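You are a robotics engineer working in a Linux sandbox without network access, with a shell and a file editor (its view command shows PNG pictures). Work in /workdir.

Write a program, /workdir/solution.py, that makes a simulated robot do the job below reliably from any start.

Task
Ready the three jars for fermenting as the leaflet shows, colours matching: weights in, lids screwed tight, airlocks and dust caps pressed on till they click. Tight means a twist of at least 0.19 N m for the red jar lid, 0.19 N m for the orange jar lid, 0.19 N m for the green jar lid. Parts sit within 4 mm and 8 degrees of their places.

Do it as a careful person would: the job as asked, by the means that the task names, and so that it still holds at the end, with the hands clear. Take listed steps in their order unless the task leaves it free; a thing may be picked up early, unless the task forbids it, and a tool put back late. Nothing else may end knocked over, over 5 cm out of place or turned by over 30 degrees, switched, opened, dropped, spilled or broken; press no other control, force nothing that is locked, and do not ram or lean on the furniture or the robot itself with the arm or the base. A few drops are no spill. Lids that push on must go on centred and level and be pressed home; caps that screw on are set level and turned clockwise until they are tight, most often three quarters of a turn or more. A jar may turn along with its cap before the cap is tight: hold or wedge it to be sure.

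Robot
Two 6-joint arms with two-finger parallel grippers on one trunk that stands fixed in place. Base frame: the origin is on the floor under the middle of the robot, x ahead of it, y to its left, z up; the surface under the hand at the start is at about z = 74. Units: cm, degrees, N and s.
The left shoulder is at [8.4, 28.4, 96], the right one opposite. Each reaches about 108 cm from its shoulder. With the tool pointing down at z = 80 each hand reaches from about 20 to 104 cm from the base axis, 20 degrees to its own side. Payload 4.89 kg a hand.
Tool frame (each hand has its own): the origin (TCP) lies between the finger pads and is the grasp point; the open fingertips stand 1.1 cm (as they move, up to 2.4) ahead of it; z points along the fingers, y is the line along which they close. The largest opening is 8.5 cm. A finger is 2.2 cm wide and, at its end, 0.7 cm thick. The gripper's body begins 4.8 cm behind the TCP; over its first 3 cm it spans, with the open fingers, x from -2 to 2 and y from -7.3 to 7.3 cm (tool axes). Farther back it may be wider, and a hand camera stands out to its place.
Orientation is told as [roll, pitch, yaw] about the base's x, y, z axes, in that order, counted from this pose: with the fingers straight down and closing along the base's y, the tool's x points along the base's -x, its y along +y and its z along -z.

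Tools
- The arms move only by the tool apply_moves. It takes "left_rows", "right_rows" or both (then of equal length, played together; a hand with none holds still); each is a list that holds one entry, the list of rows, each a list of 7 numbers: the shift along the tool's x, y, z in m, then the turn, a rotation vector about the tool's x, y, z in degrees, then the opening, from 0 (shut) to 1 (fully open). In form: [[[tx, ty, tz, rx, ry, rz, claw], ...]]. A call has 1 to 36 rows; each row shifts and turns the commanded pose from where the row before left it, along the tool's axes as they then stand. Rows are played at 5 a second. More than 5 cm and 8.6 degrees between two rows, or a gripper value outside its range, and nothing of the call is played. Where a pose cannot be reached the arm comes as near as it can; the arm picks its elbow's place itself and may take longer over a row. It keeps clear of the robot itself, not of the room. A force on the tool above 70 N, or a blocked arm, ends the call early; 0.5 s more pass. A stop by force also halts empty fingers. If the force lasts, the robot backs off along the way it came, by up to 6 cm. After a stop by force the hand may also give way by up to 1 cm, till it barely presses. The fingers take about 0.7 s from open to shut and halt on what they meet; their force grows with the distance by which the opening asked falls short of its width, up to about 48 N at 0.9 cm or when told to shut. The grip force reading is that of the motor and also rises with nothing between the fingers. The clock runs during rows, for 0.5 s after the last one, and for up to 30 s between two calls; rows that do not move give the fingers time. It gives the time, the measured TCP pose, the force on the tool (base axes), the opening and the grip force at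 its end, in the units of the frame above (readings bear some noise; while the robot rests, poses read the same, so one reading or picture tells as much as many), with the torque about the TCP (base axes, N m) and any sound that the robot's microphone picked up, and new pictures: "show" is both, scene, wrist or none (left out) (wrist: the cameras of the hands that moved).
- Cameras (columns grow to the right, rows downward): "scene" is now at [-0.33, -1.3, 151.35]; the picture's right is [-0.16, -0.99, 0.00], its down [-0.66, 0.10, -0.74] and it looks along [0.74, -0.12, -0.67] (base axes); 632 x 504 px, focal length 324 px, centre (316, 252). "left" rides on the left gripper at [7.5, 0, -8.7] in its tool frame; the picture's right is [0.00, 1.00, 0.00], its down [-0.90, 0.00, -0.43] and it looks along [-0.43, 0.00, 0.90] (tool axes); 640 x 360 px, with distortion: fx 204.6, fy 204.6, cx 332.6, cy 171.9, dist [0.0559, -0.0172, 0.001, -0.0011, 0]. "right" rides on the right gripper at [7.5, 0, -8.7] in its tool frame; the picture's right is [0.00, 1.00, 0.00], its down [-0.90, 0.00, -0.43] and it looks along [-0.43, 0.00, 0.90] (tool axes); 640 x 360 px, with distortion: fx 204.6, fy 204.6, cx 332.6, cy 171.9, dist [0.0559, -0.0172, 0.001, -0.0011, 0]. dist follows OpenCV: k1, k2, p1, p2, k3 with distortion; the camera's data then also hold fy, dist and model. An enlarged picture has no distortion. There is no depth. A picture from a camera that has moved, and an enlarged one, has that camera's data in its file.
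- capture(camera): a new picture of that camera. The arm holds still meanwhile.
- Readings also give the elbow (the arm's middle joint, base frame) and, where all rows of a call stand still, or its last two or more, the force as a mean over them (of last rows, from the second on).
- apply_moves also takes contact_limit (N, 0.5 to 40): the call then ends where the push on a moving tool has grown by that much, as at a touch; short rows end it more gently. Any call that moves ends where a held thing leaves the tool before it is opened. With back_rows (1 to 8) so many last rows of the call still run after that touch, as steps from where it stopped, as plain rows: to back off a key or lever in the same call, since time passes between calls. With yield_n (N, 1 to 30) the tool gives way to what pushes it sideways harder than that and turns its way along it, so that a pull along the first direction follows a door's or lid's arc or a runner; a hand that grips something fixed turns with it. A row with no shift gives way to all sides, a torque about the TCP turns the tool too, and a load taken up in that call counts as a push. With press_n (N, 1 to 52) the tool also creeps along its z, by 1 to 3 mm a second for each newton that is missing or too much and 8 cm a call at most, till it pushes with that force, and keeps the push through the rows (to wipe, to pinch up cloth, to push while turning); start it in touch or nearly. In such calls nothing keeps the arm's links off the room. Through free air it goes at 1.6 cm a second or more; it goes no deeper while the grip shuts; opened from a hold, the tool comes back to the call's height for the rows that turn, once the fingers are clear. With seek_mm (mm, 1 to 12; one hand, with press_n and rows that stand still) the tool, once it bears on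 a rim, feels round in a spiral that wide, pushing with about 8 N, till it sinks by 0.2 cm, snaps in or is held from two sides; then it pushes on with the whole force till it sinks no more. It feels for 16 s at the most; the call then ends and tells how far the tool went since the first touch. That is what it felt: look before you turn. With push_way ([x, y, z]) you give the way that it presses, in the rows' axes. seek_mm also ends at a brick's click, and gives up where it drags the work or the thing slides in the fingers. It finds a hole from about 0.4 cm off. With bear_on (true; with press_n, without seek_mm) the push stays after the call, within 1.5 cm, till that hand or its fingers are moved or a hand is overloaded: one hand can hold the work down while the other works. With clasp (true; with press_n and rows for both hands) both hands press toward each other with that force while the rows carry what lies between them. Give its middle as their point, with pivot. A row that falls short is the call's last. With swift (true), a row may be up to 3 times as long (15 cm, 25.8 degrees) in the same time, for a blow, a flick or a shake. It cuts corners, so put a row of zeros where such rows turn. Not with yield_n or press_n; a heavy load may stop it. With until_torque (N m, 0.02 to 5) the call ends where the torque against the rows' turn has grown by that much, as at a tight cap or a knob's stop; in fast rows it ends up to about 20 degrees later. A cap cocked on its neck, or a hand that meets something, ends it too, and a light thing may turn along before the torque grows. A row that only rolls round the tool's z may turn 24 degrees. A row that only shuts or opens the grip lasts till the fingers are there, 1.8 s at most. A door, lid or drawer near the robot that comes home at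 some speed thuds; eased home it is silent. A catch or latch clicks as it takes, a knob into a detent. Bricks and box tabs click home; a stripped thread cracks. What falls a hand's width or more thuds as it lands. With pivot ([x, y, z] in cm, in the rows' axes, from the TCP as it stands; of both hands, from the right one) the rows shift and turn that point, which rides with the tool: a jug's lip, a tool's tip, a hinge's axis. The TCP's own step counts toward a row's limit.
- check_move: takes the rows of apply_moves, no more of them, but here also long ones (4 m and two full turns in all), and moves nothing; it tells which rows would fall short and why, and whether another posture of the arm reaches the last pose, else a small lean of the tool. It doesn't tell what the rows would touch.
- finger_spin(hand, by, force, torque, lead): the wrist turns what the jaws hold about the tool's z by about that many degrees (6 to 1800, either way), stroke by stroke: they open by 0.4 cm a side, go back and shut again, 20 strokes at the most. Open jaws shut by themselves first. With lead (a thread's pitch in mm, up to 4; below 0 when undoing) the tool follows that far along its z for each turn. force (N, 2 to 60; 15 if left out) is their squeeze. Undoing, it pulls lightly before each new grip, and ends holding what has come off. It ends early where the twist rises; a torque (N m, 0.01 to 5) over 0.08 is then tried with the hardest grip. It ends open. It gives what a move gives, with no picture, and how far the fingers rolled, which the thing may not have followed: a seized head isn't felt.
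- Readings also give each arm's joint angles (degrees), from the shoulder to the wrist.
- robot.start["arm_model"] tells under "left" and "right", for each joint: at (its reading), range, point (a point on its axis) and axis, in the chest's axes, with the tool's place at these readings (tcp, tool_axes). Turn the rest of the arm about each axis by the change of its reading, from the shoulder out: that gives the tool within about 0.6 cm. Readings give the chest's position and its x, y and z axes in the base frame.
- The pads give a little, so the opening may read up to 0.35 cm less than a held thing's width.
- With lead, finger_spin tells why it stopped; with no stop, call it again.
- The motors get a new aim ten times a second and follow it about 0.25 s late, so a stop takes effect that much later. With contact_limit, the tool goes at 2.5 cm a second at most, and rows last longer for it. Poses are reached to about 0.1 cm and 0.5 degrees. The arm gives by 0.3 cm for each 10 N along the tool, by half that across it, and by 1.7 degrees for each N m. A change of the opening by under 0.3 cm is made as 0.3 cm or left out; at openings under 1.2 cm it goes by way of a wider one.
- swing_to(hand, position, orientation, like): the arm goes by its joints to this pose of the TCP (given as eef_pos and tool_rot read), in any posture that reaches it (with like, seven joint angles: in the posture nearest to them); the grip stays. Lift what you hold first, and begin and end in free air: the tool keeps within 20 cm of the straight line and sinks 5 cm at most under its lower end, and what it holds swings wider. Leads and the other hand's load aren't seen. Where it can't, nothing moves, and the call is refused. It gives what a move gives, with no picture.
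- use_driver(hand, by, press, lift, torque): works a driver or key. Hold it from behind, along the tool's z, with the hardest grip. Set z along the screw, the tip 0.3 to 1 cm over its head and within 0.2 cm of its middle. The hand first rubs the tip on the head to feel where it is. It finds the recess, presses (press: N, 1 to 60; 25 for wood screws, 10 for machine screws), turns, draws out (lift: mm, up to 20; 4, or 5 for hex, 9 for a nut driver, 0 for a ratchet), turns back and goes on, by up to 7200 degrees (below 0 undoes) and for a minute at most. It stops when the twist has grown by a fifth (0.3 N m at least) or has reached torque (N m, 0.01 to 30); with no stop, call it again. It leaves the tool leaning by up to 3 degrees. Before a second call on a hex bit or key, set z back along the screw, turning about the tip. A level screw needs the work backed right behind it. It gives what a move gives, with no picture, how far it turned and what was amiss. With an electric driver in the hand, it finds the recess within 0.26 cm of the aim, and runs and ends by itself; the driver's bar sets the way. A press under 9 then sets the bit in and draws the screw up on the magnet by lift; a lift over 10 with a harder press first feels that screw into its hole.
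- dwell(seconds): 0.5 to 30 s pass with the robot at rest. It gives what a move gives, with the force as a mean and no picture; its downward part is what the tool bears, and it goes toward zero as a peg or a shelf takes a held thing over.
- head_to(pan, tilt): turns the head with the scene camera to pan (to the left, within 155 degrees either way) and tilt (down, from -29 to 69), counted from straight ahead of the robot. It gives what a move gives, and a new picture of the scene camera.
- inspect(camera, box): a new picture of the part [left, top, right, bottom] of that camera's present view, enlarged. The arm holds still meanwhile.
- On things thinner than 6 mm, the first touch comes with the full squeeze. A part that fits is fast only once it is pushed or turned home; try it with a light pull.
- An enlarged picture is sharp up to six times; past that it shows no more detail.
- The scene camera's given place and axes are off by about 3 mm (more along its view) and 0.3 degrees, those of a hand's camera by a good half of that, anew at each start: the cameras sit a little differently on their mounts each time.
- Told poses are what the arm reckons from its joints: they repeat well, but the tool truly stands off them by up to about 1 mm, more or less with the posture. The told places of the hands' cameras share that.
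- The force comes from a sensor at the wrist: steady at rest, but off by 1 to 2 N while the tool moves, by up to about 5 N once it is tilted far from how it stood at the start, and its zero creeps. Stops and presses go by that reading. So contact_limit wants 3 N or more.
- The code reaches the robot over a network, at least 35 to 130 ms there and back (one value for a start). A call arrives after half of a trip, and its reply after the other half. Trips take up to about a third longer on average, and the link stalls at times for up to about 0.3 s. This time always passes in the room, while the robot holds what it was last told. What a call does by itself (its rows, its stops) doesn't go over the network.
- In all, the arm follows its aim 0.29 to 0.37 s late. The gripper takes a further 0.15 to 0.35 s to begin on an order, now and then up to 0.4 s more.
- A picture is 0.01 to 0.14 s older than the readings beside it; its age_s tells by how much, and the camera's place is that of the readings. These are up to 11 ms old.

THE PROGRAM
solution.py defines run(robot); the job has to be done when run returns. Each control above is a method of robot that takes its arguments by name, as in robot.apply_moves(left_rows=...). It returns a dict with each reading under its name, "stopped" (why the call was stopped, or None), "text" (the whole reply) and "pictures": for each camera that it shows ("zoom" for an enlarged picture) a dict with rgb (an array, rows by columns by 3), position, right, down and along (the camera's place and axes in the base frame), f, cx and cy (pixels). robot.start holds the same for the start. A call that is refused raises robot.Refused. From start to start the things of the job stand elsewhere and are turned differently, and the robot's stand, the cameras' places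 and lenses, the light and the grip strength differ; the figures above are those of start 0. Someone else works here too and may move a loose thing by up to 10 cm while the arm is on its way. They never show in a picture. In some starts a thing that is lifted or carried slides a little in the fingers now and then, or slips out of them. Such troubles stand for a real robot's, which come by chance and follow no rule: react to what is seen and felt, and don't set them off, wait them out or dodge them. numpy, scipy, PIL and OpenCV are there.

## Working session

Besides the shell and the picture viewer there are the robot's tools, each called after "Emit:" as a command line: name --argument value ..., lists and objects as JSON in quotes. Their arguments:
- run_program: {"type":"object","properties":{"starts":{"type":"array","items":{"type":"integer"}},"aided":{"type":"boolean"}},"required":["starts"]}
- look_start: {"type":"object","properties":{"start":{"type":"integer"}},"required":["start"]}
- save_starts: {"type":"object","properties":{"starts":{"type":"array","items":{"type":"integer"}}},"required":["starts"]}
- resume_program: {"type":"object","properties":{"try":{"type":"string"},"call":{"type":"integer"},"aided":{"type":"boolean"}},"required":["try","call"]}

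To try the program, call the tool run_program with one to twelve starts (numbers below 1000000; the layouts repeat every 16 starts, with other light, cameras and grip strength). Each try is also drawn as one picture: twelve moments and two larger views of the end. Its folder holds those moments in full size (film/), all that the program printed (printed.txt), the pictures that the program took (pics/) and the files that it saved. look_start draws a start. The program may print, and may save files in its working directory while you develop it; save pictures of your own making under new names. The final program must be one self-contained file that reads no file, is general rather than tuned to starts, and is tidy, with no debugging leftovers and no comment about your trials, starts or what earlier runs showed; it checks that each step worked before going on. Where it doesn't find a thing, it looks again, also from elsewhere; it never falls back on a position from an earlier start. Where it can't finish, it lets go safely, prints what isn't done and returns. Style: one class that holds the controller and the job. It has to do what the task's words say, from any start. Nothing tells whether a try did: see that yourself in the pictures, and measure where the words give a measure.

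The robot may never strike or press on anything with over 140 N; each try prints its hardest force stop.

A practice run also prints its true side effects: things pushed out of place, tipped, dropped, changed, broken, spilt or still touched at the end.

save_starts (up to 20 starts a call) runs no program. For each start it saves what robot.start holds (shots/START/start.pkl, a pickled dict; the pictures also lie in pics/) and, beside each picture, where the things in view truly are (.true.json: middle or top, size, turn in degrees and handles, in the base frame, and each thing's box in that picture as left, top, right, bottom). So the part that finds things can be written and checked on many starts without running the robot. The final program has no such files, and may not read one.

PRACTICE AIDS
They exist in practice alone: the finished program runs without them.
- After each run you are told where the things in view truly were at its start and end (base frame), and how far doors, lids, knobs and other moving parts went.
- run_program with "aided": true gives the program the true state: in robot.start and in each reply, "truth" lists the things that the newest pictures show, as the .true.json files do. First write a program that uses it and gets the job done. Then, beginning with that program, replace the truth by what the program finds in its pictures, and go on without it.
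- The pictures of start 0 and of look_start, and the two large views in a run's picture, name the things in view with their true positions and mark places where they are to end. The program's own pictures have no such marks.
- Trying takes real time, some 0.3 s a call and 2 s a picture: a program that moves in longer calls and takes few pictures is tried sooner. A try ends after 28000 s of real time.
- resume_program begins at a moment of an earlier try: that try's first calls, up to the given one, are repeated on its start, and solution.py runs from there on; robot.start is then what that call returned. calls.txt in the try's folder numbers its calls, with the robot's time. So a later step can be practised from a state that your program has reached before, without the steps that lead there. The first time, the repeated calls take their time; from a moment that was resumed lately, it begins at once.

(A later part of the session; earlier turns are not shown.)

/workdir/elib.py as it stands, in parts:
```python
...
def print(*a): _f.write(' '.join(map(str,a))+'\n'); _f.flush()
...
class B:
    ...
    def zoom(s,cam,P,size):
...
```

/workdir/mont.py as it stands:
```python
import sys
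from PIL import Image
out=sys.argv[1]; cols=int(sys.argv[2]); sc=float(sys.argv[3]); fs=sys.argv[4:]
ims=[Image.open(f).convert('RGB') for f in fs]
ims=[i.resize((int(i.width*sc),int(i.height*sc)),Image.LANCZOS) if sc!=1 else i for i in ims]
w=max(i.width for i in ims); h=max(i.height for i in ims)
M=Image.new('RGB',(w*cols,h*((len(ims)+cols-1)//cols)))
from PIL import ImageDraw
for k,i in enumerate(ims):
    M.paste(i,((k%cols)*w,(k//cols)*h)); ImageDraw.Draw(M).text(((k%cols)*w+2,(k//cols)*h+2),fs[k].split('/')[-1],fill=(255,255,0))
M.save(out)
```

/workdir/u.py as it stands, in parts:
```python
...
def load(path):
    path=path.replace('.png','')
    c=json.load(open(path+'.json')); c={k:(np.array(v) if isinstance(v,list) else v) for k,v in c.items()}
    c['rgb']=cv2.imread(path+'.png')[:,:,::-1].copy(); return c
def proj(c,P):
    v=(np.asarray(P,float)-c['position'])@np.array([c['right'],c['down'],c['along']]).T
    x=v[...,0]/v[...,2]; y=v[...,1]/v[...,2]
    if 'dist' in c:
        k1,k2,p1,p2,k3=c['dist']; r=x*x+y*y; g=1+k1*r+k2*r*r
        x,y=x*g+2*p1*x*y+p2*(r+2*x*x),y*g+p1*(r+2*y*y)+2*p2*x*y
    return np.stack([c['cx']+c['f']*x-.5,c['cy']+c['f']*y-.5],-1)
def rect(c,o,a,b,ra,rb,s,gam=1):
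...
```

Emit:
run_program --starts '[0,2,3,6,7,10,11,12,14]'

```text
start 0: the program ran to its end; ended at 20 s after 19 calls; force stops 0; side effects: none; picture: runs/011_start0/film.png
truly, at the start (base frame, cm): jar holder middle [80.0, -9.7, 75.4], turned 6.0 degrees; radish jar middle [105.0, 14.6, 79.2], turned -58.0 degrees; pickling weight middle [70.2, 7.5, 75.1], turned -159.0 degrees; carrot jar middle [83.2, 24.8, 79.2], turned -118.0 degrees; pickling weight middle [91.8, 12.2, 75.1], turned -121.0 degrees; bean jar middle [68.3, 18.0, 79.2], turned 80.0 degrees; pickling weight middle [69.8, 31.4, 75.1], turned -76.0 degrees; red jar lid middle [71.0, -54.6, 74.9], turned 180.0 degrees; red airlock middle [74.7, -23.5, 75.6], turned 126.0 degrees; red dust cap middle [101.2, 6.1, 74.7], turned -79.0 degrees; orange jar lid middle [74.5, -42.5, 74.9], turned -17.0 degrees; orange airlock middle [89.3, -59.1, 75.6], turned -64.0 degrees; orange dust cap middle [86.6, 1.4, 74.7], turned 50.0 degrees; green jar lid middle [67.6, -33.1, 74.9], turned 126.0 degrees; green airlock middle [93.0, -22.0, 75.6], turned -109.0 degrees; green dust cap middle [76.9, -31.8, 74.7], turned -9.0 degrees
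truly, at the end (base frame, cm): jar holder middle [80.0, -9.7, 75.4], turned 6.0 degrees; radish jar middle [105.0, 14.6, 79.2], turned -58.0 degrees; pickling weight middle [70.2, 7.5, 75.1], turned -159.0 degrees; carrot jar middle [83.2, 24.8, 79.2], turned -118.0 degrees; pickling weight middle [91.8, 12.2, 75.1], turned -121.0 degrees; bean jar middle [68.3, 18.0, 79.2], turned 80.0 degrees; pickling weight middle [69.8, 31.4, 75.1], turned -76.0 degrees; red airlock middle [74.7, -23.5, 75.6], turned 126.0 degrees; red dust cap middle [101.2, 6.1, 74.7], turned -79.0 degrees; orange jar lid middle [74.5, -42.5, 74.9], turned -17.0 degrees; orange airlock middle [89.3, -59.1, 75.6], turned -64.0 degrees; orange dust cap middle [86.6, 1.4, 74.7], turned 50.0 degrees; green jar lid middle [67.6, -33.1, 74.9], turned 126.0 degrees; green airlock middle [93.0, -22.0, 75.6], turned -109.0 degrees; green dust cap middle [76.9, -31.8, 74.7], turned -9.0 degrees; fermenting set leaflet middle [113.5, -22.5, 87.3], turned -85.0 degrees

start 2: the program ran to its end; ended at 20 s after 19 calls; force stops 0; side effects: none; picture: runs/011_start2/film.png
truly, at the start (base frame, cm): jar holder middle [86.0, -11.0, 75.4], turned -88.0 degrees; radish jar middle [90.5, 37.1, 79.2], turned -107.0 degrees; pickling weight middle [95.7, 9.6, 75.1], turned 44.0 degrees; carrot jar middle [93.0, 20.3, 79.2], turned -133.0 degrees; pickling weight middle [69.1, 13.1, 75.1], turned -27.0 degrees; bean jar middle [83.6, 21.4, 79.2], turned 116.0 degrees; pickling weight middle [71.3, 24.0, 75.1], turned 47.0 degrees; red jar lid middle [67.5, -45.0, 74.9], turned 40.0 degrees; red airlock middle [95.4, -7.1, 75.6], turned -121.0 degrees; red dust cap middle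 [65.6, -14.2, 74.7], turned 175.0 degrees; orange jar lid middle [80.8, -32.0, 74.9], turned -115.0 degrees; orange airlock middle [71.8, -36.0, 75.6], turned -179.0 degrees; orange dust cap middle [73.2, -11.3, 74.7], turned -173.0 degrees; green jar lid middle [86.4, -54.8, 74.9], turned -68.0 degrees; green airlock middle [99.9, -45.3, 75.6], turned 156.0 degrees; green dust cap middle [76.2, 4.0, 74.7], turned 131.0 degrees
truly, at the end (base frame, cm): jar holder middle [86.0, -11.0, 75.4], turned -88.0 degrees; radish jar middle [90.5, 37.1, 79.2], turned -107.0 degrees; pickling weight middle [95.7, 9.6, 75.1], turned 44.0 degrees; carrot jar middle [93.0, 20.3, 79.2], turned -133.0 degrees; pickling weight middle [69.1, 13.1, 75.1], turned -27.0 degrees; bean jar middle [83.6, 21.4, 79.2], turned 116.0 degrees; pickling weight middle [71.3, 24.0, 75.1], turned 47.0 degrees; red jar lid middle [67.5, -45.0, 74.9], turned 40.0 degrees; red airlock middle [95.4, -7.1, 75.6], turned -121.0 degrees; red dust cap middle [65.6, -14.2, 74.7], turned 175.0 degrees; orange jar lid middle [80.8, -32.0, 74.9], turned -115.0 degrees; orange airlock middle [71.8, -36.0, 75.6], turned -179.0 degrees; orange dust cap middle [73.2, -11.3, 74.7], turned -173.0 degrees; green jar lid middle [86.4, -54.8, 74.9], turned -68.0 degrees; green airlock middle [99.9, -45.3, 75.6], turned 156.0 degrees; green dust cap middle [76.2, 4.0, 74.7], turned 131.0 degrees

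start 3: the program ran to its end; ended at 19 s after 19 calls; force stops 0; side effects: none; picture: runs/011_start3/film.png
truly, at the start (base frame, cm): jar holder middle [86.7, -19.6, 75.4], turned -85.0 degrees; radish jar middle [105.6, 12.5, 79.2], turned 159.0 degrees; pickling weight middle [65.1, -23.8, 75.1], turned 93.0 degrees; carrot jar middle [89.8, 22.4, 79.2], turned -71.0 degrees; pickling weight middle [63.8, -10.2, 75.1], turned -179.0 degrees; bean jar middle [74.2, -20.7, 79.2], turned -44.0 degrees; pickling weight middle [82.5, 7.7, 75.1], turned -165.0 degrees; red jar lid middle [82.0, -55.8, 74.9], turned -15.0 degrees; red airlock middle [73.2, -64.8, 75.6], turned -25.0 degrees; red dust cap middle [75.5, 11.4, 74.7], turned -94.0 degrees; orange jar lid middle [95.6, -68.3, 74.9], turned -22.0 degrees; orange airlock middle [80.6, -30.6, 75.6], turned -121.0 degrees; orange dust cap middle [78.1, -36.7, 74.7], turned -1.0 degrees; green jar lid middle [98.1, -40.4, 74.9], turned -171.0 degrees; green airlock middle [97.5, -27.8, 75.6], turned -78.0 degrees; green dust cap middle [65.8, -36.7, 74.7], turned 157.0 degrees
truly, at the end (base frame, cm): jar holder middle [86.7, -19.6, 75.4], turned -85.0 degrees; radish jar middle [105.6, 12.5, 79.2], turned 159.0 degrees; pickling weight middle [65.1, -23.8, 75.1], turned 93.0 degrees; carrot jar middle [89.8, 22.4, 79.2], turned -71.0 degrees; pickling weight middle [63.8, -10.2, 75.1], turned -179.0 degrees; bean jar middle [74.2, -20.7, 79.2], turned -44.0 degrees; pickling weight middle [82.5, 7.7, 75.1], turned -165.0 degrees; red jar lid middle [82.0, -55.8, 74.9], turned -15.0 degrees; red airlock middle [73.2, -64.8, 75.6], turned -25.0 degrees; red dust cap middle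 [75.5, 11.4, 74.7], turned -94.0 degrees; orange jar lid middle [95.6, -68.3, 74.9], turned -22.0 degrees; orange airlock middle [80.6, -30.6, 75.6], turned -121.0 degrees; orange dust cap middle [78.1, -36.7, 74.7], turned -1.0 degrees; green jar lid middle [98.1, -40.4, 74.9], turned -171.0 degrees; green airlock middle [97.5, -27.8, 75.6], turned -78.0 degrees; green dust cap middle [65.8, -36.7, 74.7], turned 157.0 degrees

start 6: the program ran to its end; ended at 19 s after 19 calls; force stops 0; side effects: none; picture: runs/011_start6/film.png
truly, at the start (base frame, cm): jar holder middle [91.6, -5.1, 75.4], turned -92.0 degrees; radish jar middle [94.7, 28.4, 79.2], turned -12.0 degrees; pickling weight middle [81.4, 20.3, 75.1], turned -7.0 degrees; carrot jar middle [94.0, 18.5, 79.2], turned -9.0 degrees; pickling weight middle [67.7, 38.0, 75.1], turned -167.0 degrees; bean jar middle [76.6, 12.7, 79.2], turned 144.0 degrees; pickling weight middle [73.0, 27.5, 75.1], turned 41.0 degrees; red jar lid middle [77.6, -10.7, 74.9], turned 152.0 degrees; red airlock middle [82.3, -35.5, 75.6], turned 95.0 degrees; red dust cap middle [86.3, 13.5, 74.7], turned 138.0 degrees; orange jar lid middle [74.2, -39.0, 74.9], turned -105.0 degrees; orange airlock middle [74.3, -50.9, 75.6], turned 156.0 degrees; orange dust cap middle [70.1, -1.5, 74.7], turned 96.0 degrees; green jar lid middle [83.5, -51.1, 74.9], turned 95.0 degrees; green airlock middle [96.9, -37.8, 75.6], turned 73.0 degrees; green dust cap middle [82.6, -1.5, 74.7], turned -90.0 degrees
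truly, at the end (base frame, cm): jar holder middle [91.6, -5.1, 75.4], turned -92.0 degrees; radish jar middle [94.7, 28.4, 79.2], turned -12.0 degrees; pickling weight middle [81.4, 20.3, 75.1], turned -7.0 degrees; carrot jar middle [94.0, 18.5, 79.2], turned -9.0 degrees; pickling weight middle [67.7, 38.0, 75.1], turned -167.0 degrees; bean jar middle [76.6, 12.7, 79.2], turned 144.0 degrees; pickling weight middle [73.0, 27.5, 75.1], turned 41.0 degrees; red jar lid middle [77.6, -10.7, 74.9], turned 152.0 degrees; red airlock middle [82.3, -35.5, 75.6], turned 95.0 degrees; red dust cap middle [86.3, 13.5, 74.7], turned 138.0 degrees; orange jar lid middle [74.2, -39.0, 74.9], turned -105.0 degrees; orange airlock middle [74.3, -50.9, 75.6], turned 156.0 degrees; orange dust cap middle [70.1, -1.5, 74.7], turned 96.0 degrees; green jar lid middle [83.5, -51.1, 74.9], turned 95.0 degrees; green airlock middle [96.9, -37.8, 75.6], turned 73.0 degrees; green dust cap middle [82.6, -1.5, 74.7], turned -90.0 degrees

start 7: the program ran to its end; ended at 22 s after 19 calls; force stops 0; side effects: none; picture: runs/011_start7/film.png
truly, at the start (base frame, cm): jar holder middle [90.2, -7.0, 75.4], turned 89.0 degrees; radish jar middle [87.1, 44.3, 79.2], turned 86.0 degrees; pickling weight middle [79.4, -8.9, 75.1], turned -88.0 degrees; carrot jar middle [76.7, 22.7, 79.2], turned 179.0 degrees; pickling weight middle [77.3, -1.5, 75.1], turned 7.0 degrees; bean jar middle [73.5, 13.7, 79.2], turned -136.0 degrees; pickling weight middle [77.3, 4.8, 75.1], turned 6.0 degrees; red jar lid middle [70.3, -47.4, 74.9], turned 32.0 degrees; red airlock middle [96.0, -27.0, 75.6], turned 79.0 degrees; red dust cap middle [69.2, -26.3, 74.7],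 turned -29.0 degrees; orange jar lid middle [78.3, -25.5, 74.9], turned 143.0 degrees; orange airlock middle [82.9, -48.9, 75.6], turned 93.0 degrees; orange dust cap middle [69.5, -8.8, 74.7], turned -145.0 degrees; green jar lid middle [101.4, -42.7, 74.9], turned 82.0 degrees; green airlock middle [69.2, -34.4, 75.6], turned -172.0 degrees; green dust cap middle [86.4, 17.6, 74.7], turned -121.0 degrees
truly, at the end (base frame, cm): jar holder middle [90.2, -7.0, 75.4], turned 89.0 degrees; radish jar middle [87.1, 44.3, 79.2], turned 86.0 degrees; pickling weight middle [79.4, -8.9, 75.1], turned -88.0 degrees; carrot jar middle [76.7, 22.7, 79.2], turned 179.0 degrees; pickling weight middle [77.3, -1.5, 75.1], turned 7.0 degrees; bean jar middle [73.5, 13.7, 79.2], turned -136.0 degrees; pickling weight middle [77.3, 4.8, 75.1], turned 6.0 degrees; red jar lid middle [70.3, -47.4, 74.9], turned 32.0 degrees; red airlock middle [96.0, -27.0, 75.6], turned 79.0 degrees; red dust cap middle [69.2, -26.3, 74.7], turned -29.0 degrees; orange jar lid middle [78.3, -25.5, 74.9], turned 143.0 degrees; orange airlock middle [82.9, -48.9, 75.6], turned 93.0 degrees; orange dust cap middle [69.5, -8.8, 74.7], turned -145.0 degrees; green jar lid middle [101.4, -42.7, 74.9], turned 82.0 degrees; green airlock middle [69.2, -34.4, 75.6], turned -172.0 degrees; green dust cap middle [86.4, 17.6, 74.7], turned -121.0 degrees

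start 10: the program ran to its end; ended at 22 s after 19 calls; force stops 0; side effects: none; picture: runs/011_start10/film.png
truly, at the start (base frame, cm): jar holder middle [85.6, -4.4, 75.4], turned -89.0 degrees; radish jar middle [81.5, 31.9, 79.2], turned 137.0 degrees; pickling weight middle [66.7, -1.7, 75.1], turned 55.0 degrees; carrot jar middle [70.6, 19.7, 79.2], turned 125.0 degrees; pickling weight middle [100.0, 25.3, 75.1], turned -119.0 degrees; bean jar middle [86.3, 19.6, 79.2], turned -73.0 degrees; pickling weight middle [66.4, 8.5, 75.1], turned -94.0 degrees; red jar lid middle [70.8, -48.8, 74.9], turned -91.0 degrees; red airlock middle [81.4, -26.3, 75.6], turned 110.0 degrees; red dust cap middle [66.5, -12.4, 74.7], turned -152.0 degrees; orange jar lid middle [97.6, 2.6, 74.9], turned 111.0 degrees; orange airlock middle [68.0, -31.6, 75.6], turned 170.0 degrees; orange dust cap middle [69.3, -22.7, 74.7], turned -103.0 degrees; green jar lid middle [79.1, -41.4, 74.9], turned 176.0 degrees; green airlock middle [75.8, -6.1, 75.6], turned -9.0 degrees; green dust cap middle [94.7, -17.5, 74.7], turned -133.0 degrees
truly, at the end (base frame, cm): jar holder middle [85.6, -4.4, 75.4], turned -89.0 degrees; radish jar middle [81.5, 31.9, 79.2], turned 137.0 degrees; pickling weight middle [66.7, -1.7, 75.1], turned 55.0 degrees; carrot jar middle [70.6, 19.7, 79.2], turned 125.0 degrees; pickling weight middle [100.0, 25.3, 75.1], turned -119.0 degrees; bean jar middle [86.3, 19.6, 79.2], turned -73.0 degrees; pickling weight middle [66.4, 8.5, 75.1], turned -94.0 degrees; red jar lid middle [70.8, -48.8, 74.9], turned -91.0 degrees; red airlock middle [81.4, -26.3, 75.6], turned 110.0 degrees; red dust cap middle [66.5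, -12.4, 74.7], turned -152.0 degrees; orange jar lid middle [97.6, 2.6, 74.9], turned 111.0 degrees; orange airlock middle [68.0, -31.6, 75.6], turned 170.0 degrees; orange dust cap middle [69.3, -22.7, 74.7], turned -103.0 degrees; green jar lid middle [79.1, -41.4, 74.9], turned 176.0 degrees; green airlock middle [75.8, -6.1, 75.6], turned -9.0 degrees; green dust cap middle [94.7, -17.5, 74.7], turned -133.0 degrees

start 11: the program ran to its end; ended at 20 s after 19 calls; force stops 0; side effects: none; picture: runs/011_start11/film.png
truly, at the start (base frame, cm): jar holder middle [89.7, -0.7, 75.4], turned -129.0 degrees; radish jar middle [66.7, 18.2, 79.2], turned -73.0 degrees; pickling weight middle [72.2, 7.1, 75.1], turned -92.0 degrees; carrot jar middle [74.8, 36.8, 79.2], turned -101.0 degrees; pickling weight middle [82.9, 24.2, 75.1], turned 2.0 degrees; bean jar middle [96.4, 26.1, 79.2], turned -108.0 degrees; pickling weight middle [94.3, 43.2, 75.1], turned 22.0 degrees; red jar lid middle [79.7, -27.9, 74.9], turned -114.0 degrees; red airlock middle [72.3, -44.5, 75.6], turned 75.0 degrees; red dust cap middle [80.9, 16.9, 74.7], turned -87.0 degrees; orange jar lid middle [103.4, -35.8, 74.9], turned -120.0 degrees; orange airlock middle [92.3, -32.2, 78.1], turned -85.0 degrees; orange dust cap middle [80.1, -40.9, 74.7], turned 157.0 degrees; green jar lid middle [72.0, -54.2, 74.9], turned 158.0 degrees; green airlock middle [91.1, -49.3, 75.6], turned 122.0 degrees; green dust cap middle [70.4, -19.9, 74.7], turned -39.0 degrees
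truly, at the end (base frame, cm): jar holder middle [89.7, -0.7, 75.4], turned -129.0 degrees; radish jar middle [66.7, 18.2, 79.2], turned -73.0 degrees; pickling weight middle [72.2, 7.1, 75.1], turned -92.0 degrees; carrot jar middle [74.8, 36.8, 79.2], turned -101.0 degrees; pickling weight middle [82.9, 24.2, 75.1], turned 2.0 degrees; bean jar middle [96.4, 26.1, 79.2], turned -108.0 degrees; pickling weight middle [94.3, 43.2, 75.1], turned 22.0 degrees; red jar lid middle [79.7, -27.9, 74.9], turned -114.0 degrees; red airlock middle [72.3, -44.5, 75.6], turned 75.0 degrees; red dust cap middle [80.9, 16.9, 74.7], turned -87.0 degrees; orange jar lid middle [103.4, -35.8, 74.9], turned -120.0 degrees; orange airlock middle [92.3, -32.2, 78.1], turned -85.0 degrees; orange dust cap middle [80.1, -40.9, 74.7], turned 157.0 degrees; green airlock middle [91.1, -49.3, 75.6], turned 122.0 degrees; green dust cap middle [70.4, -19.9, 74.7], turned -39.0 degrees; airlock block middle [91.7, -25.4, 74.8], turned -85.0 degrees

start 12: the program ran to its end; ended at 19 s after 19 calls; force stops 0; side effects: none; picture: runs/011_start12/film.png
truly, at the start (base frame, cm): jar holder middle [87.0, -15.0, 75.4], turned -90.0 degrees; radish jar middle [74.1, 3.4, 79.2], turned 61.0 degrees; pickling weight middle [66.9, -5.3, 75.1], turned 100.0 degrees; carrot jar middle [85.3, 3.0, 79.2], turned 104.0 degrees; pickling weight middle [94.8, 2.9, 75.1], turned 2.0 degrees; bean jar middle [74.8, 13.1, 79.2], turned 149.0 degrees; pickling weight middle [84.1, 21.6, 75.1], turned 96.0 degrees; red jar lid middle [79.2, -44.2, 74.9], turned -110.0 degrees; red airlock middle [72.4, -32.9, 75.6], turned 178.0 degrees; red dust cap middle [98.7, -10.8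, 74.7], turned -12.0 degrees; orange jar lid middle [74.7, -19.9, 74.9], turned 164.0 degrees; orange airlock middle [97.8, -46.9, 75.6], turned -155.0 degrees; orange dust cap middle [96.6, -22.5, 74.7], turned -65.0 degrees; green jar lid middle [66.3, -23.3, 74.9], turned -172.0 degrees; green airlock middle [69.3, -43.3, 75.6], turned -16.0 degrees; green dust cap middle [73.9, -8.1, 74.7], turned 104.0 degrees
truly, at the end (base frame, cm): jar holder middle [87.0, -15.0, 75.4], turned -90.0 degrees; radish jar middle [74.1, 3.4, 79.2], turned 61.0 degrees; pickling weight middle [66.9, -5.3, 75.1], turned 100.0 degrees; carrot jar middle [85.3, 3.0, 79.2], turned 104.0 degrees; pickling weight middle [94.8, 2.9, 75.1], turned 2.0 degrees; bean jar middle [74.8, 13.1, 79.2], turned 149.0 degrees; pickling weight middle [84.1, 21.6, 75.1], turned 96.0 degrees; red jar lid middle [79.2, -44.2, 74.9], turned -110.0 degrees; red airlock middle [72.4, -32.9, 75.6], turned 178.0 degrees; red dust cap middle [98.7, -10.8, 74.7], turned -12.0 degrees; orange jar lid middle [74.7, -19.9, 74.9], turned 164.0 degrees; orange airlock middle [97.8, -46.9, 75.6], turned -155.0 degrees; orange dust cap middle [96.6, -22.5, 74.7], turned -65.0 degrees; green jar lid middle [66.3, -23.3, 74.9], turned -172.0 degrees; green airlock middle [69.3, -43.3, 75.6], turned -16.0 degrees; green dust cap middle [73.9, -8.1, 74.7], turned 104.0 degrees

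start 14: the program ran to its end; ended at 18 s after 19 calls; force stops 0; side effects: none; picture: runs/011_start14/film.png
truly, at the start (base frame, cm): jar holder middle [88.6, -24.0, 75.4], turned -89.0 degrees; radish jar middle [73.6, 10.5, 79.2], turned 37.0 degrees; pickling weight middle [97.8, -35.4, 75.1], turned -64.0 degrees; carrot jar middle [84.3, 2.6, 79.2], turned -136.0 degrees; pickling weight middle [66.9, -9.6, 75.1], turned -75.0 degrees; bean jar middle [76.7, -14.9, 79.2], turned -19.0 degrees; pickling weight middle [93.5, -2.2, 75.1], turned -93.0 degrees; red jar lid middle [67.1, -73.7, 74.9], turned 93.0 degrees; red airlock middle [82.1, -61.3, 75.6], turned -175.0 degrees; red dust cap middle [98.9, -12.0, 74.7], turned 82.0 degrees; orange jar lid middle [82.0, -52.4, 74.9], turned 109.0 degrees; orange airlock middle [67.7, -50.9, 75.6], turned 134.0 degrees; orange dust cap middle [69.4, -38.0, 74.7], turned 127.0 degrees; green jar lid middle [72.1, -63.6, 74.9], turned 1.0 degrees; green airlock middle [68.2, -23.7, 75.6], turned 170.0 degrees; green dust cap middle [68.1, -30.2, 74.7], turned 60.0 degrees
truly, at the end (base frame, cm): jar holder middle [88.6, -24.0, 75.4], turned -89.0 degrees; radish jar middle [73.6, 10.5, 79.2], turned 37.0 degrees; pickling weight middle [97.8, -35.4, 75.1], turned -64.0 degrees; carrot jar middle [84.3, 2.6, 79.2], turned -136.0 degrees; pickling weight middle [66.9, -9.6, 75.1], turned -75.0 degrees; bean jar middle [76.7, -14.9, 79.2], turned -19.0 degrees; pickling weight middle [93.5, -2.2, 75.1], turned -93.0 degrees; red airlock middle [82.1, -61.3, 75.6], turned -175.0 degrees; red dust cap middle [98.9, -12.0, 74.7], turned 82.0 degrees; orange jar lid middle [82.0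, -52.4, 74.9], turned 109.0 degrees; orange airlock middle [67.7, -50.9, 75.6], turned 134.0 degrees; orange dust cap middle [69.4, -38.0, 74.7], turned 127.0 degrees; green airlock middle [68.2, -23.7, 75.6], turned 170.0 degrees; green dust cap middle [68.1, -30.2, 74.7], turned 60.0 degrees; fermenting set leaflet middle [115.5, -30.3, 87.3], turned -88.0 degrees; airlock block middle [90.0, -54.0, 74.8], turned -90.0 degrees
```

```bash
cd /workdir
ls runs/011_start11/pics/*.png | xargs -n1 basename | tr '\n' ' '; python3 mont.py v/a.png 3 0.66 $(ls runs/011_start11/pics/*.png | tail -12)
```

```text
000_left.png 000_right.png 000_scene.png 004_scene.png 005_zoom.png 006_zoom.png 007_zoom.png 008_zoom.png 010_zoom.png 011_zoom.png 014_zoom.png 016_zoom.png 017_zoom.png 019_zoom.png 022_zoom.png 
```

View /workdir/v/a.png

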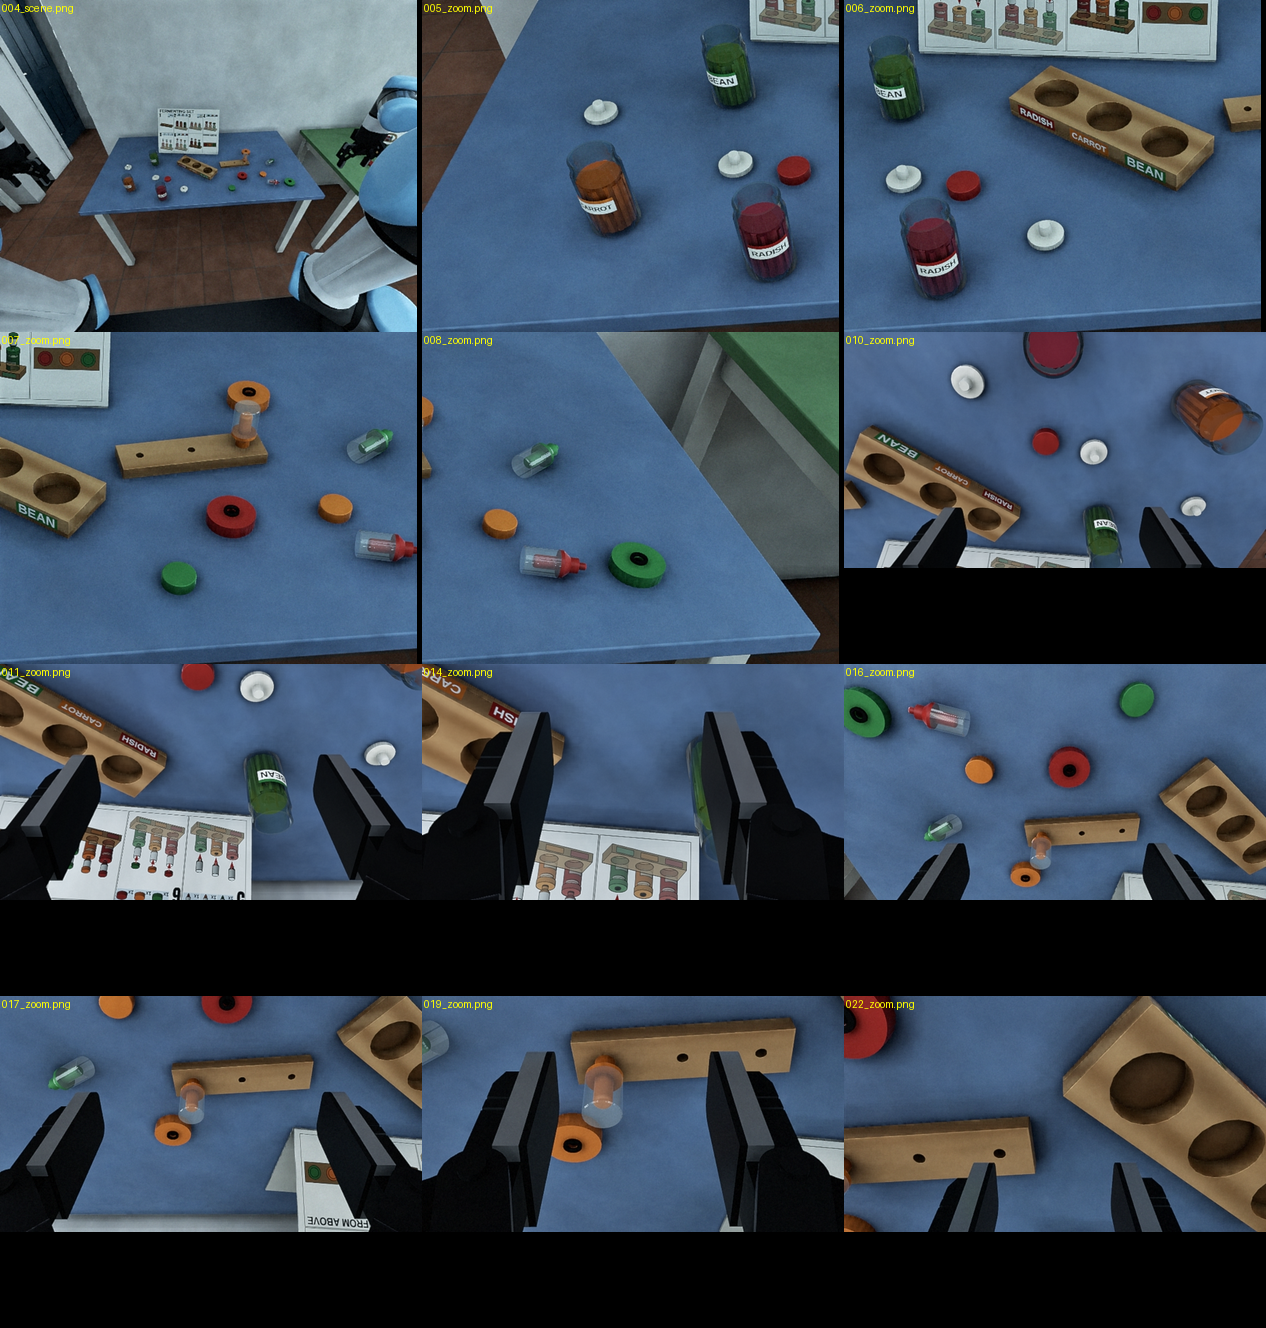

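```bash
cd /workdir; cat >> u.py <<'E'
import glob
def truth(s):
    t={}
    for c in ('scene','left','right'):
        for x in json.load(open(f'/workdir/shots/{s%16}/pics/000_{c}.true.json'))['things']: t[(x['name'],tuple(x['centre']))]=x
    return list(t.values())
DS=[0,2,3,6,7,10,11,12,14]
def zooms(s): return sorted(glob.glob(f'/workdir/runs/011_start{s}/pics/*zoom.png'))
E
cat > t1.py <<'E'
from u import *
import collections
np.set_printoptions(precision=2,suppress=True,linewidth=170)
S=collections.defaultdict(list); TB=[]
for s in DS:
    T=truth(s); Z=zooms(s)
    for f in Z[:5]+[Z[7],Z[10]]:
        c=load(f); im=np.log(cv2.GaussianBlur(c['rgb'].astype(np.float32),(0,0),1)+4)
        m=(im[...,2]-im[...,0]>.2)&(im[...,2]>im[...,1])&(im[...,1]>3.8); tb=np.median(im[m],0); TB.append([tb[0]-tb[1],tb[2]-tb[1],tb[1],m.mean()])
        im=im-tb+np.log([72,95,128]); F=np.stack([im[...,0]-im[...,1],im[...,2]-im[...,1],im[...,1]],-1)
        def add(k,P):
            for uv in proj(c,np.array(P).reshape(-1,3)).round().astype(int):
                if 0<=uv[0]<F.shape[1] and 0<=uv[1]<F.shape[0]*(1 if F.shape[0]>400 else .7): S[k].append(F[uv[1],uv[0]])
        S['table']+=list(F[m][::3000])
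        for x in T:
            p=np.array(x['centre']); n=x['name']; a=np.radians(x['yaw']); u=np.array([np.cos(a),np.sin(a),0]); v=np.array([-u[1],u[0],0])
            w=c['position']-p; w[2]=0; w/=np.linalg.norm(w)
            if 'lid' in n: add(n,[p+u*1.9+[0,0,.7],p-u*1.9+[0,0,.7]]); F.shape[0]>400 and add(n+' side',p+w*2.9+[0,0,.2])
            if 'cap' in n: add(n,p)
            if n.endswith('jar'): add(n,p+[0,0,2.4]); add(n+' side',p+w*2.3+[0,0,1.2])
            if 'airlock' in n and x['tilt']: add(n,p-u*1.1); add(n+' tube',p+u*1.2)
            if 'weight' in n: add(n,[p+u,p-u])
            if 'holder' in n:
                add('wood',[p+u*4.2+v*2+[0,0,1.4],p-u*4.2-v*2+[0,0,1.4]]); add('pocket',[p+u*8.4+[0,0,1.4],p+[0,0,1.4]+u]); add('wood side',[p+v*4.2*np.sign(v@w)+u*4.2+[0,0,.3]])
print(np.percentile(TB,[0,10,50,90,100],axis=0).T)
for k in sorted(S): print('%-22s'%k,len(S[k]),*np.percentile(S[k],[7,50,93],axis=0).T)
E
python3 t1.py; python3 -c "
from u import *
def rot(s):
    x=[t for t in truth(s) if 'holder' in t['name']][0]; a=np.radians(x['yaw']); return np.array(x['centre']),np.array([np.cos(a),np.sin(a),0]),np.array([-np.sin(a),np.cos(a),0])
p,u,v=rot(11); Z=zooms(11)
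a=rect(load(Z[4]),p+[0,0,1.4],u,-v,(-15,15),(-5,6),40)
b=rect(load(Z[4]),p-v*4.2,u,[0,0,-1],(-15,15),(-2,2),40)
t=np.radians(-85)
c=rect(load(Z[9]),[91.7,-25.4,75.55],[np.cos(t),np.sin(t),0],[np.sin(t),-np.cos(t),0],(-15,15),(-3.5,3.5),40)
k=load(Z[9]); A=np.array([k['right'],k['down'],k['along']]).T@np.array([[0,1,0],[-.903,0,-.43],[-.43,0,.903]]); o=k['position']-A@[7.5,0,-8.7]
d=rect(k,o+A[:,0]*1.1,A[:,1],-A[:,2],(-4,4),(-3,3),75,.6)
k=load(Z[0]); P=np.array([74.8,36.8,74]); w=P-k['position']; w[2]=0; w/=np.linalg.norm(w)
e=rect(k,P,[w[1],-w[0],0],[0,0,-1],(-10,10),(-12.5,2.5),30,.7)
cv2.imwrite('v/a.png',np.vstack([a,b,c,np.hstack([d,e])]))
"
```

```text
[[-0.38 -0.29 -0.27 -0.19 -0.18]
 [ 0.17  0.21  0.26  0.29  0.31]
 [ 4.29  4.5   4.69  4.81  4.9 ]
 [ 0.46  0.55  0.7   0.79  0.84]]
bean jar               25 [-0.4  -0.37 -0.33] [-0.79 -0.7  -0.66] [4.32 4.37 4.49]
bean jar side          25 [-0.51 -0.46 -0.38] [-0.89 -0.57 -0.29] [3.84 4.09 4.43]
carrot jar             21 [0.5  0.58 0.68] [-0.75 -0.61 -0.48] [4.14 4.2  4.3 ]
carrot jar side        21 [0.49 0.6  0.76] [-0.91 -0.52 -0.41] [3.55 4.01 4.39]
green airlock          21 [-0.89 -0.71 -0.23] [-0.59 -0.47 -0.04] [4.27 4.52 4.89]
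green airlock tube     21 [-0.68 -0.35 -0.2 ] [-0.44 -0.15 -0.02] [4.37 4.75 4.88]
green dust cap         26 [-0.83 -0.79 -0.78] [-0.59 -0.56 -0.52] [4.61 4.7  4.74]
green jar lid          39 [-0.89 -0.8  -0.51] [-0.61 -0.55 -0.12] [4.14 4.64 4.74]
green jar lid side     14 [-1.27 -1.11 -0.78] [-0.71 -0.58 -0.13] [3.52 3.87 4.62]
orange airlock         19 [0.19 0.32 0.53] [-0.7  -0.31 -0.07] [4.16 4.51 4.84]
orange airlock tube    19 [0.16 0.25 0.33] [-0.26 -0.17 -0.06] [4.35 4.75 5.04]
orange dust cap        25 [0.4  0.47 0.53] [-0.78 -0.72 -0.69] [4.63 4.68 4.75]
orange jar lid         38 [0.4  0.45 0.55] [-0.79 -0.73 -0.51] [4.5  4.65 4.7 ]
orange jar lid side    11 [0.19 0.58 0.67] [-1.   -0.75  0.02] [3.72 3.95 4.65]
pickling weight        124 [-0.04 -0.03 -0.01] [-0.02  0.    0.02] [4.96 5.16 5.29]
pocket                 66 [0.33 0.38 0.43] [-0.7  -0.54 -0.44] [3.31 3.62 3.8 ]
radish jar             18 [0.73 0.85 0.99] [0.15 0.21 0.3 ] [3.54 3.62 3.82]
radish jar side        17 [0.61 0.87 1.18] [0.18 0.33 0.41] [2.78 3.32 3.72]
red airlock            20 [0.14 0.65 1.11] [-0.04  0.04  0.09] [3.61 4.12 4.67]
red airlock tube       19 [0.2  0.31 0.41] [0.05 0.07 0.09] [4.24 4.52 4.9 ]
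red dust cap           20 [0.15 1.21 1.28] [-0.45 -0.06 -0.03] [3.62 3.67 4.24]
red jar lid            43 [0.93 1.18 1.25] [-0.08 -0.05  0.08] [3.33 3.68 3.82]
red jar lid side       13 [1.1  1.49 1.62] [0.05 0.13 0.26] [2.28 2.72 3.06]
table                  4103 [-0.3  -0.28 -0.25] [0.27 0.3  0.32] [4.25 4.56 4.67]
wood                   68 [0.22 0.27 0.3 ] [-0.42 -0.39 -0.34] [4.5  4.57 4.72]
wood side              39 [0.16 0.22 0.24] [-0.36 -0.31 -0.27] [4.17 4.43 4.78]
```

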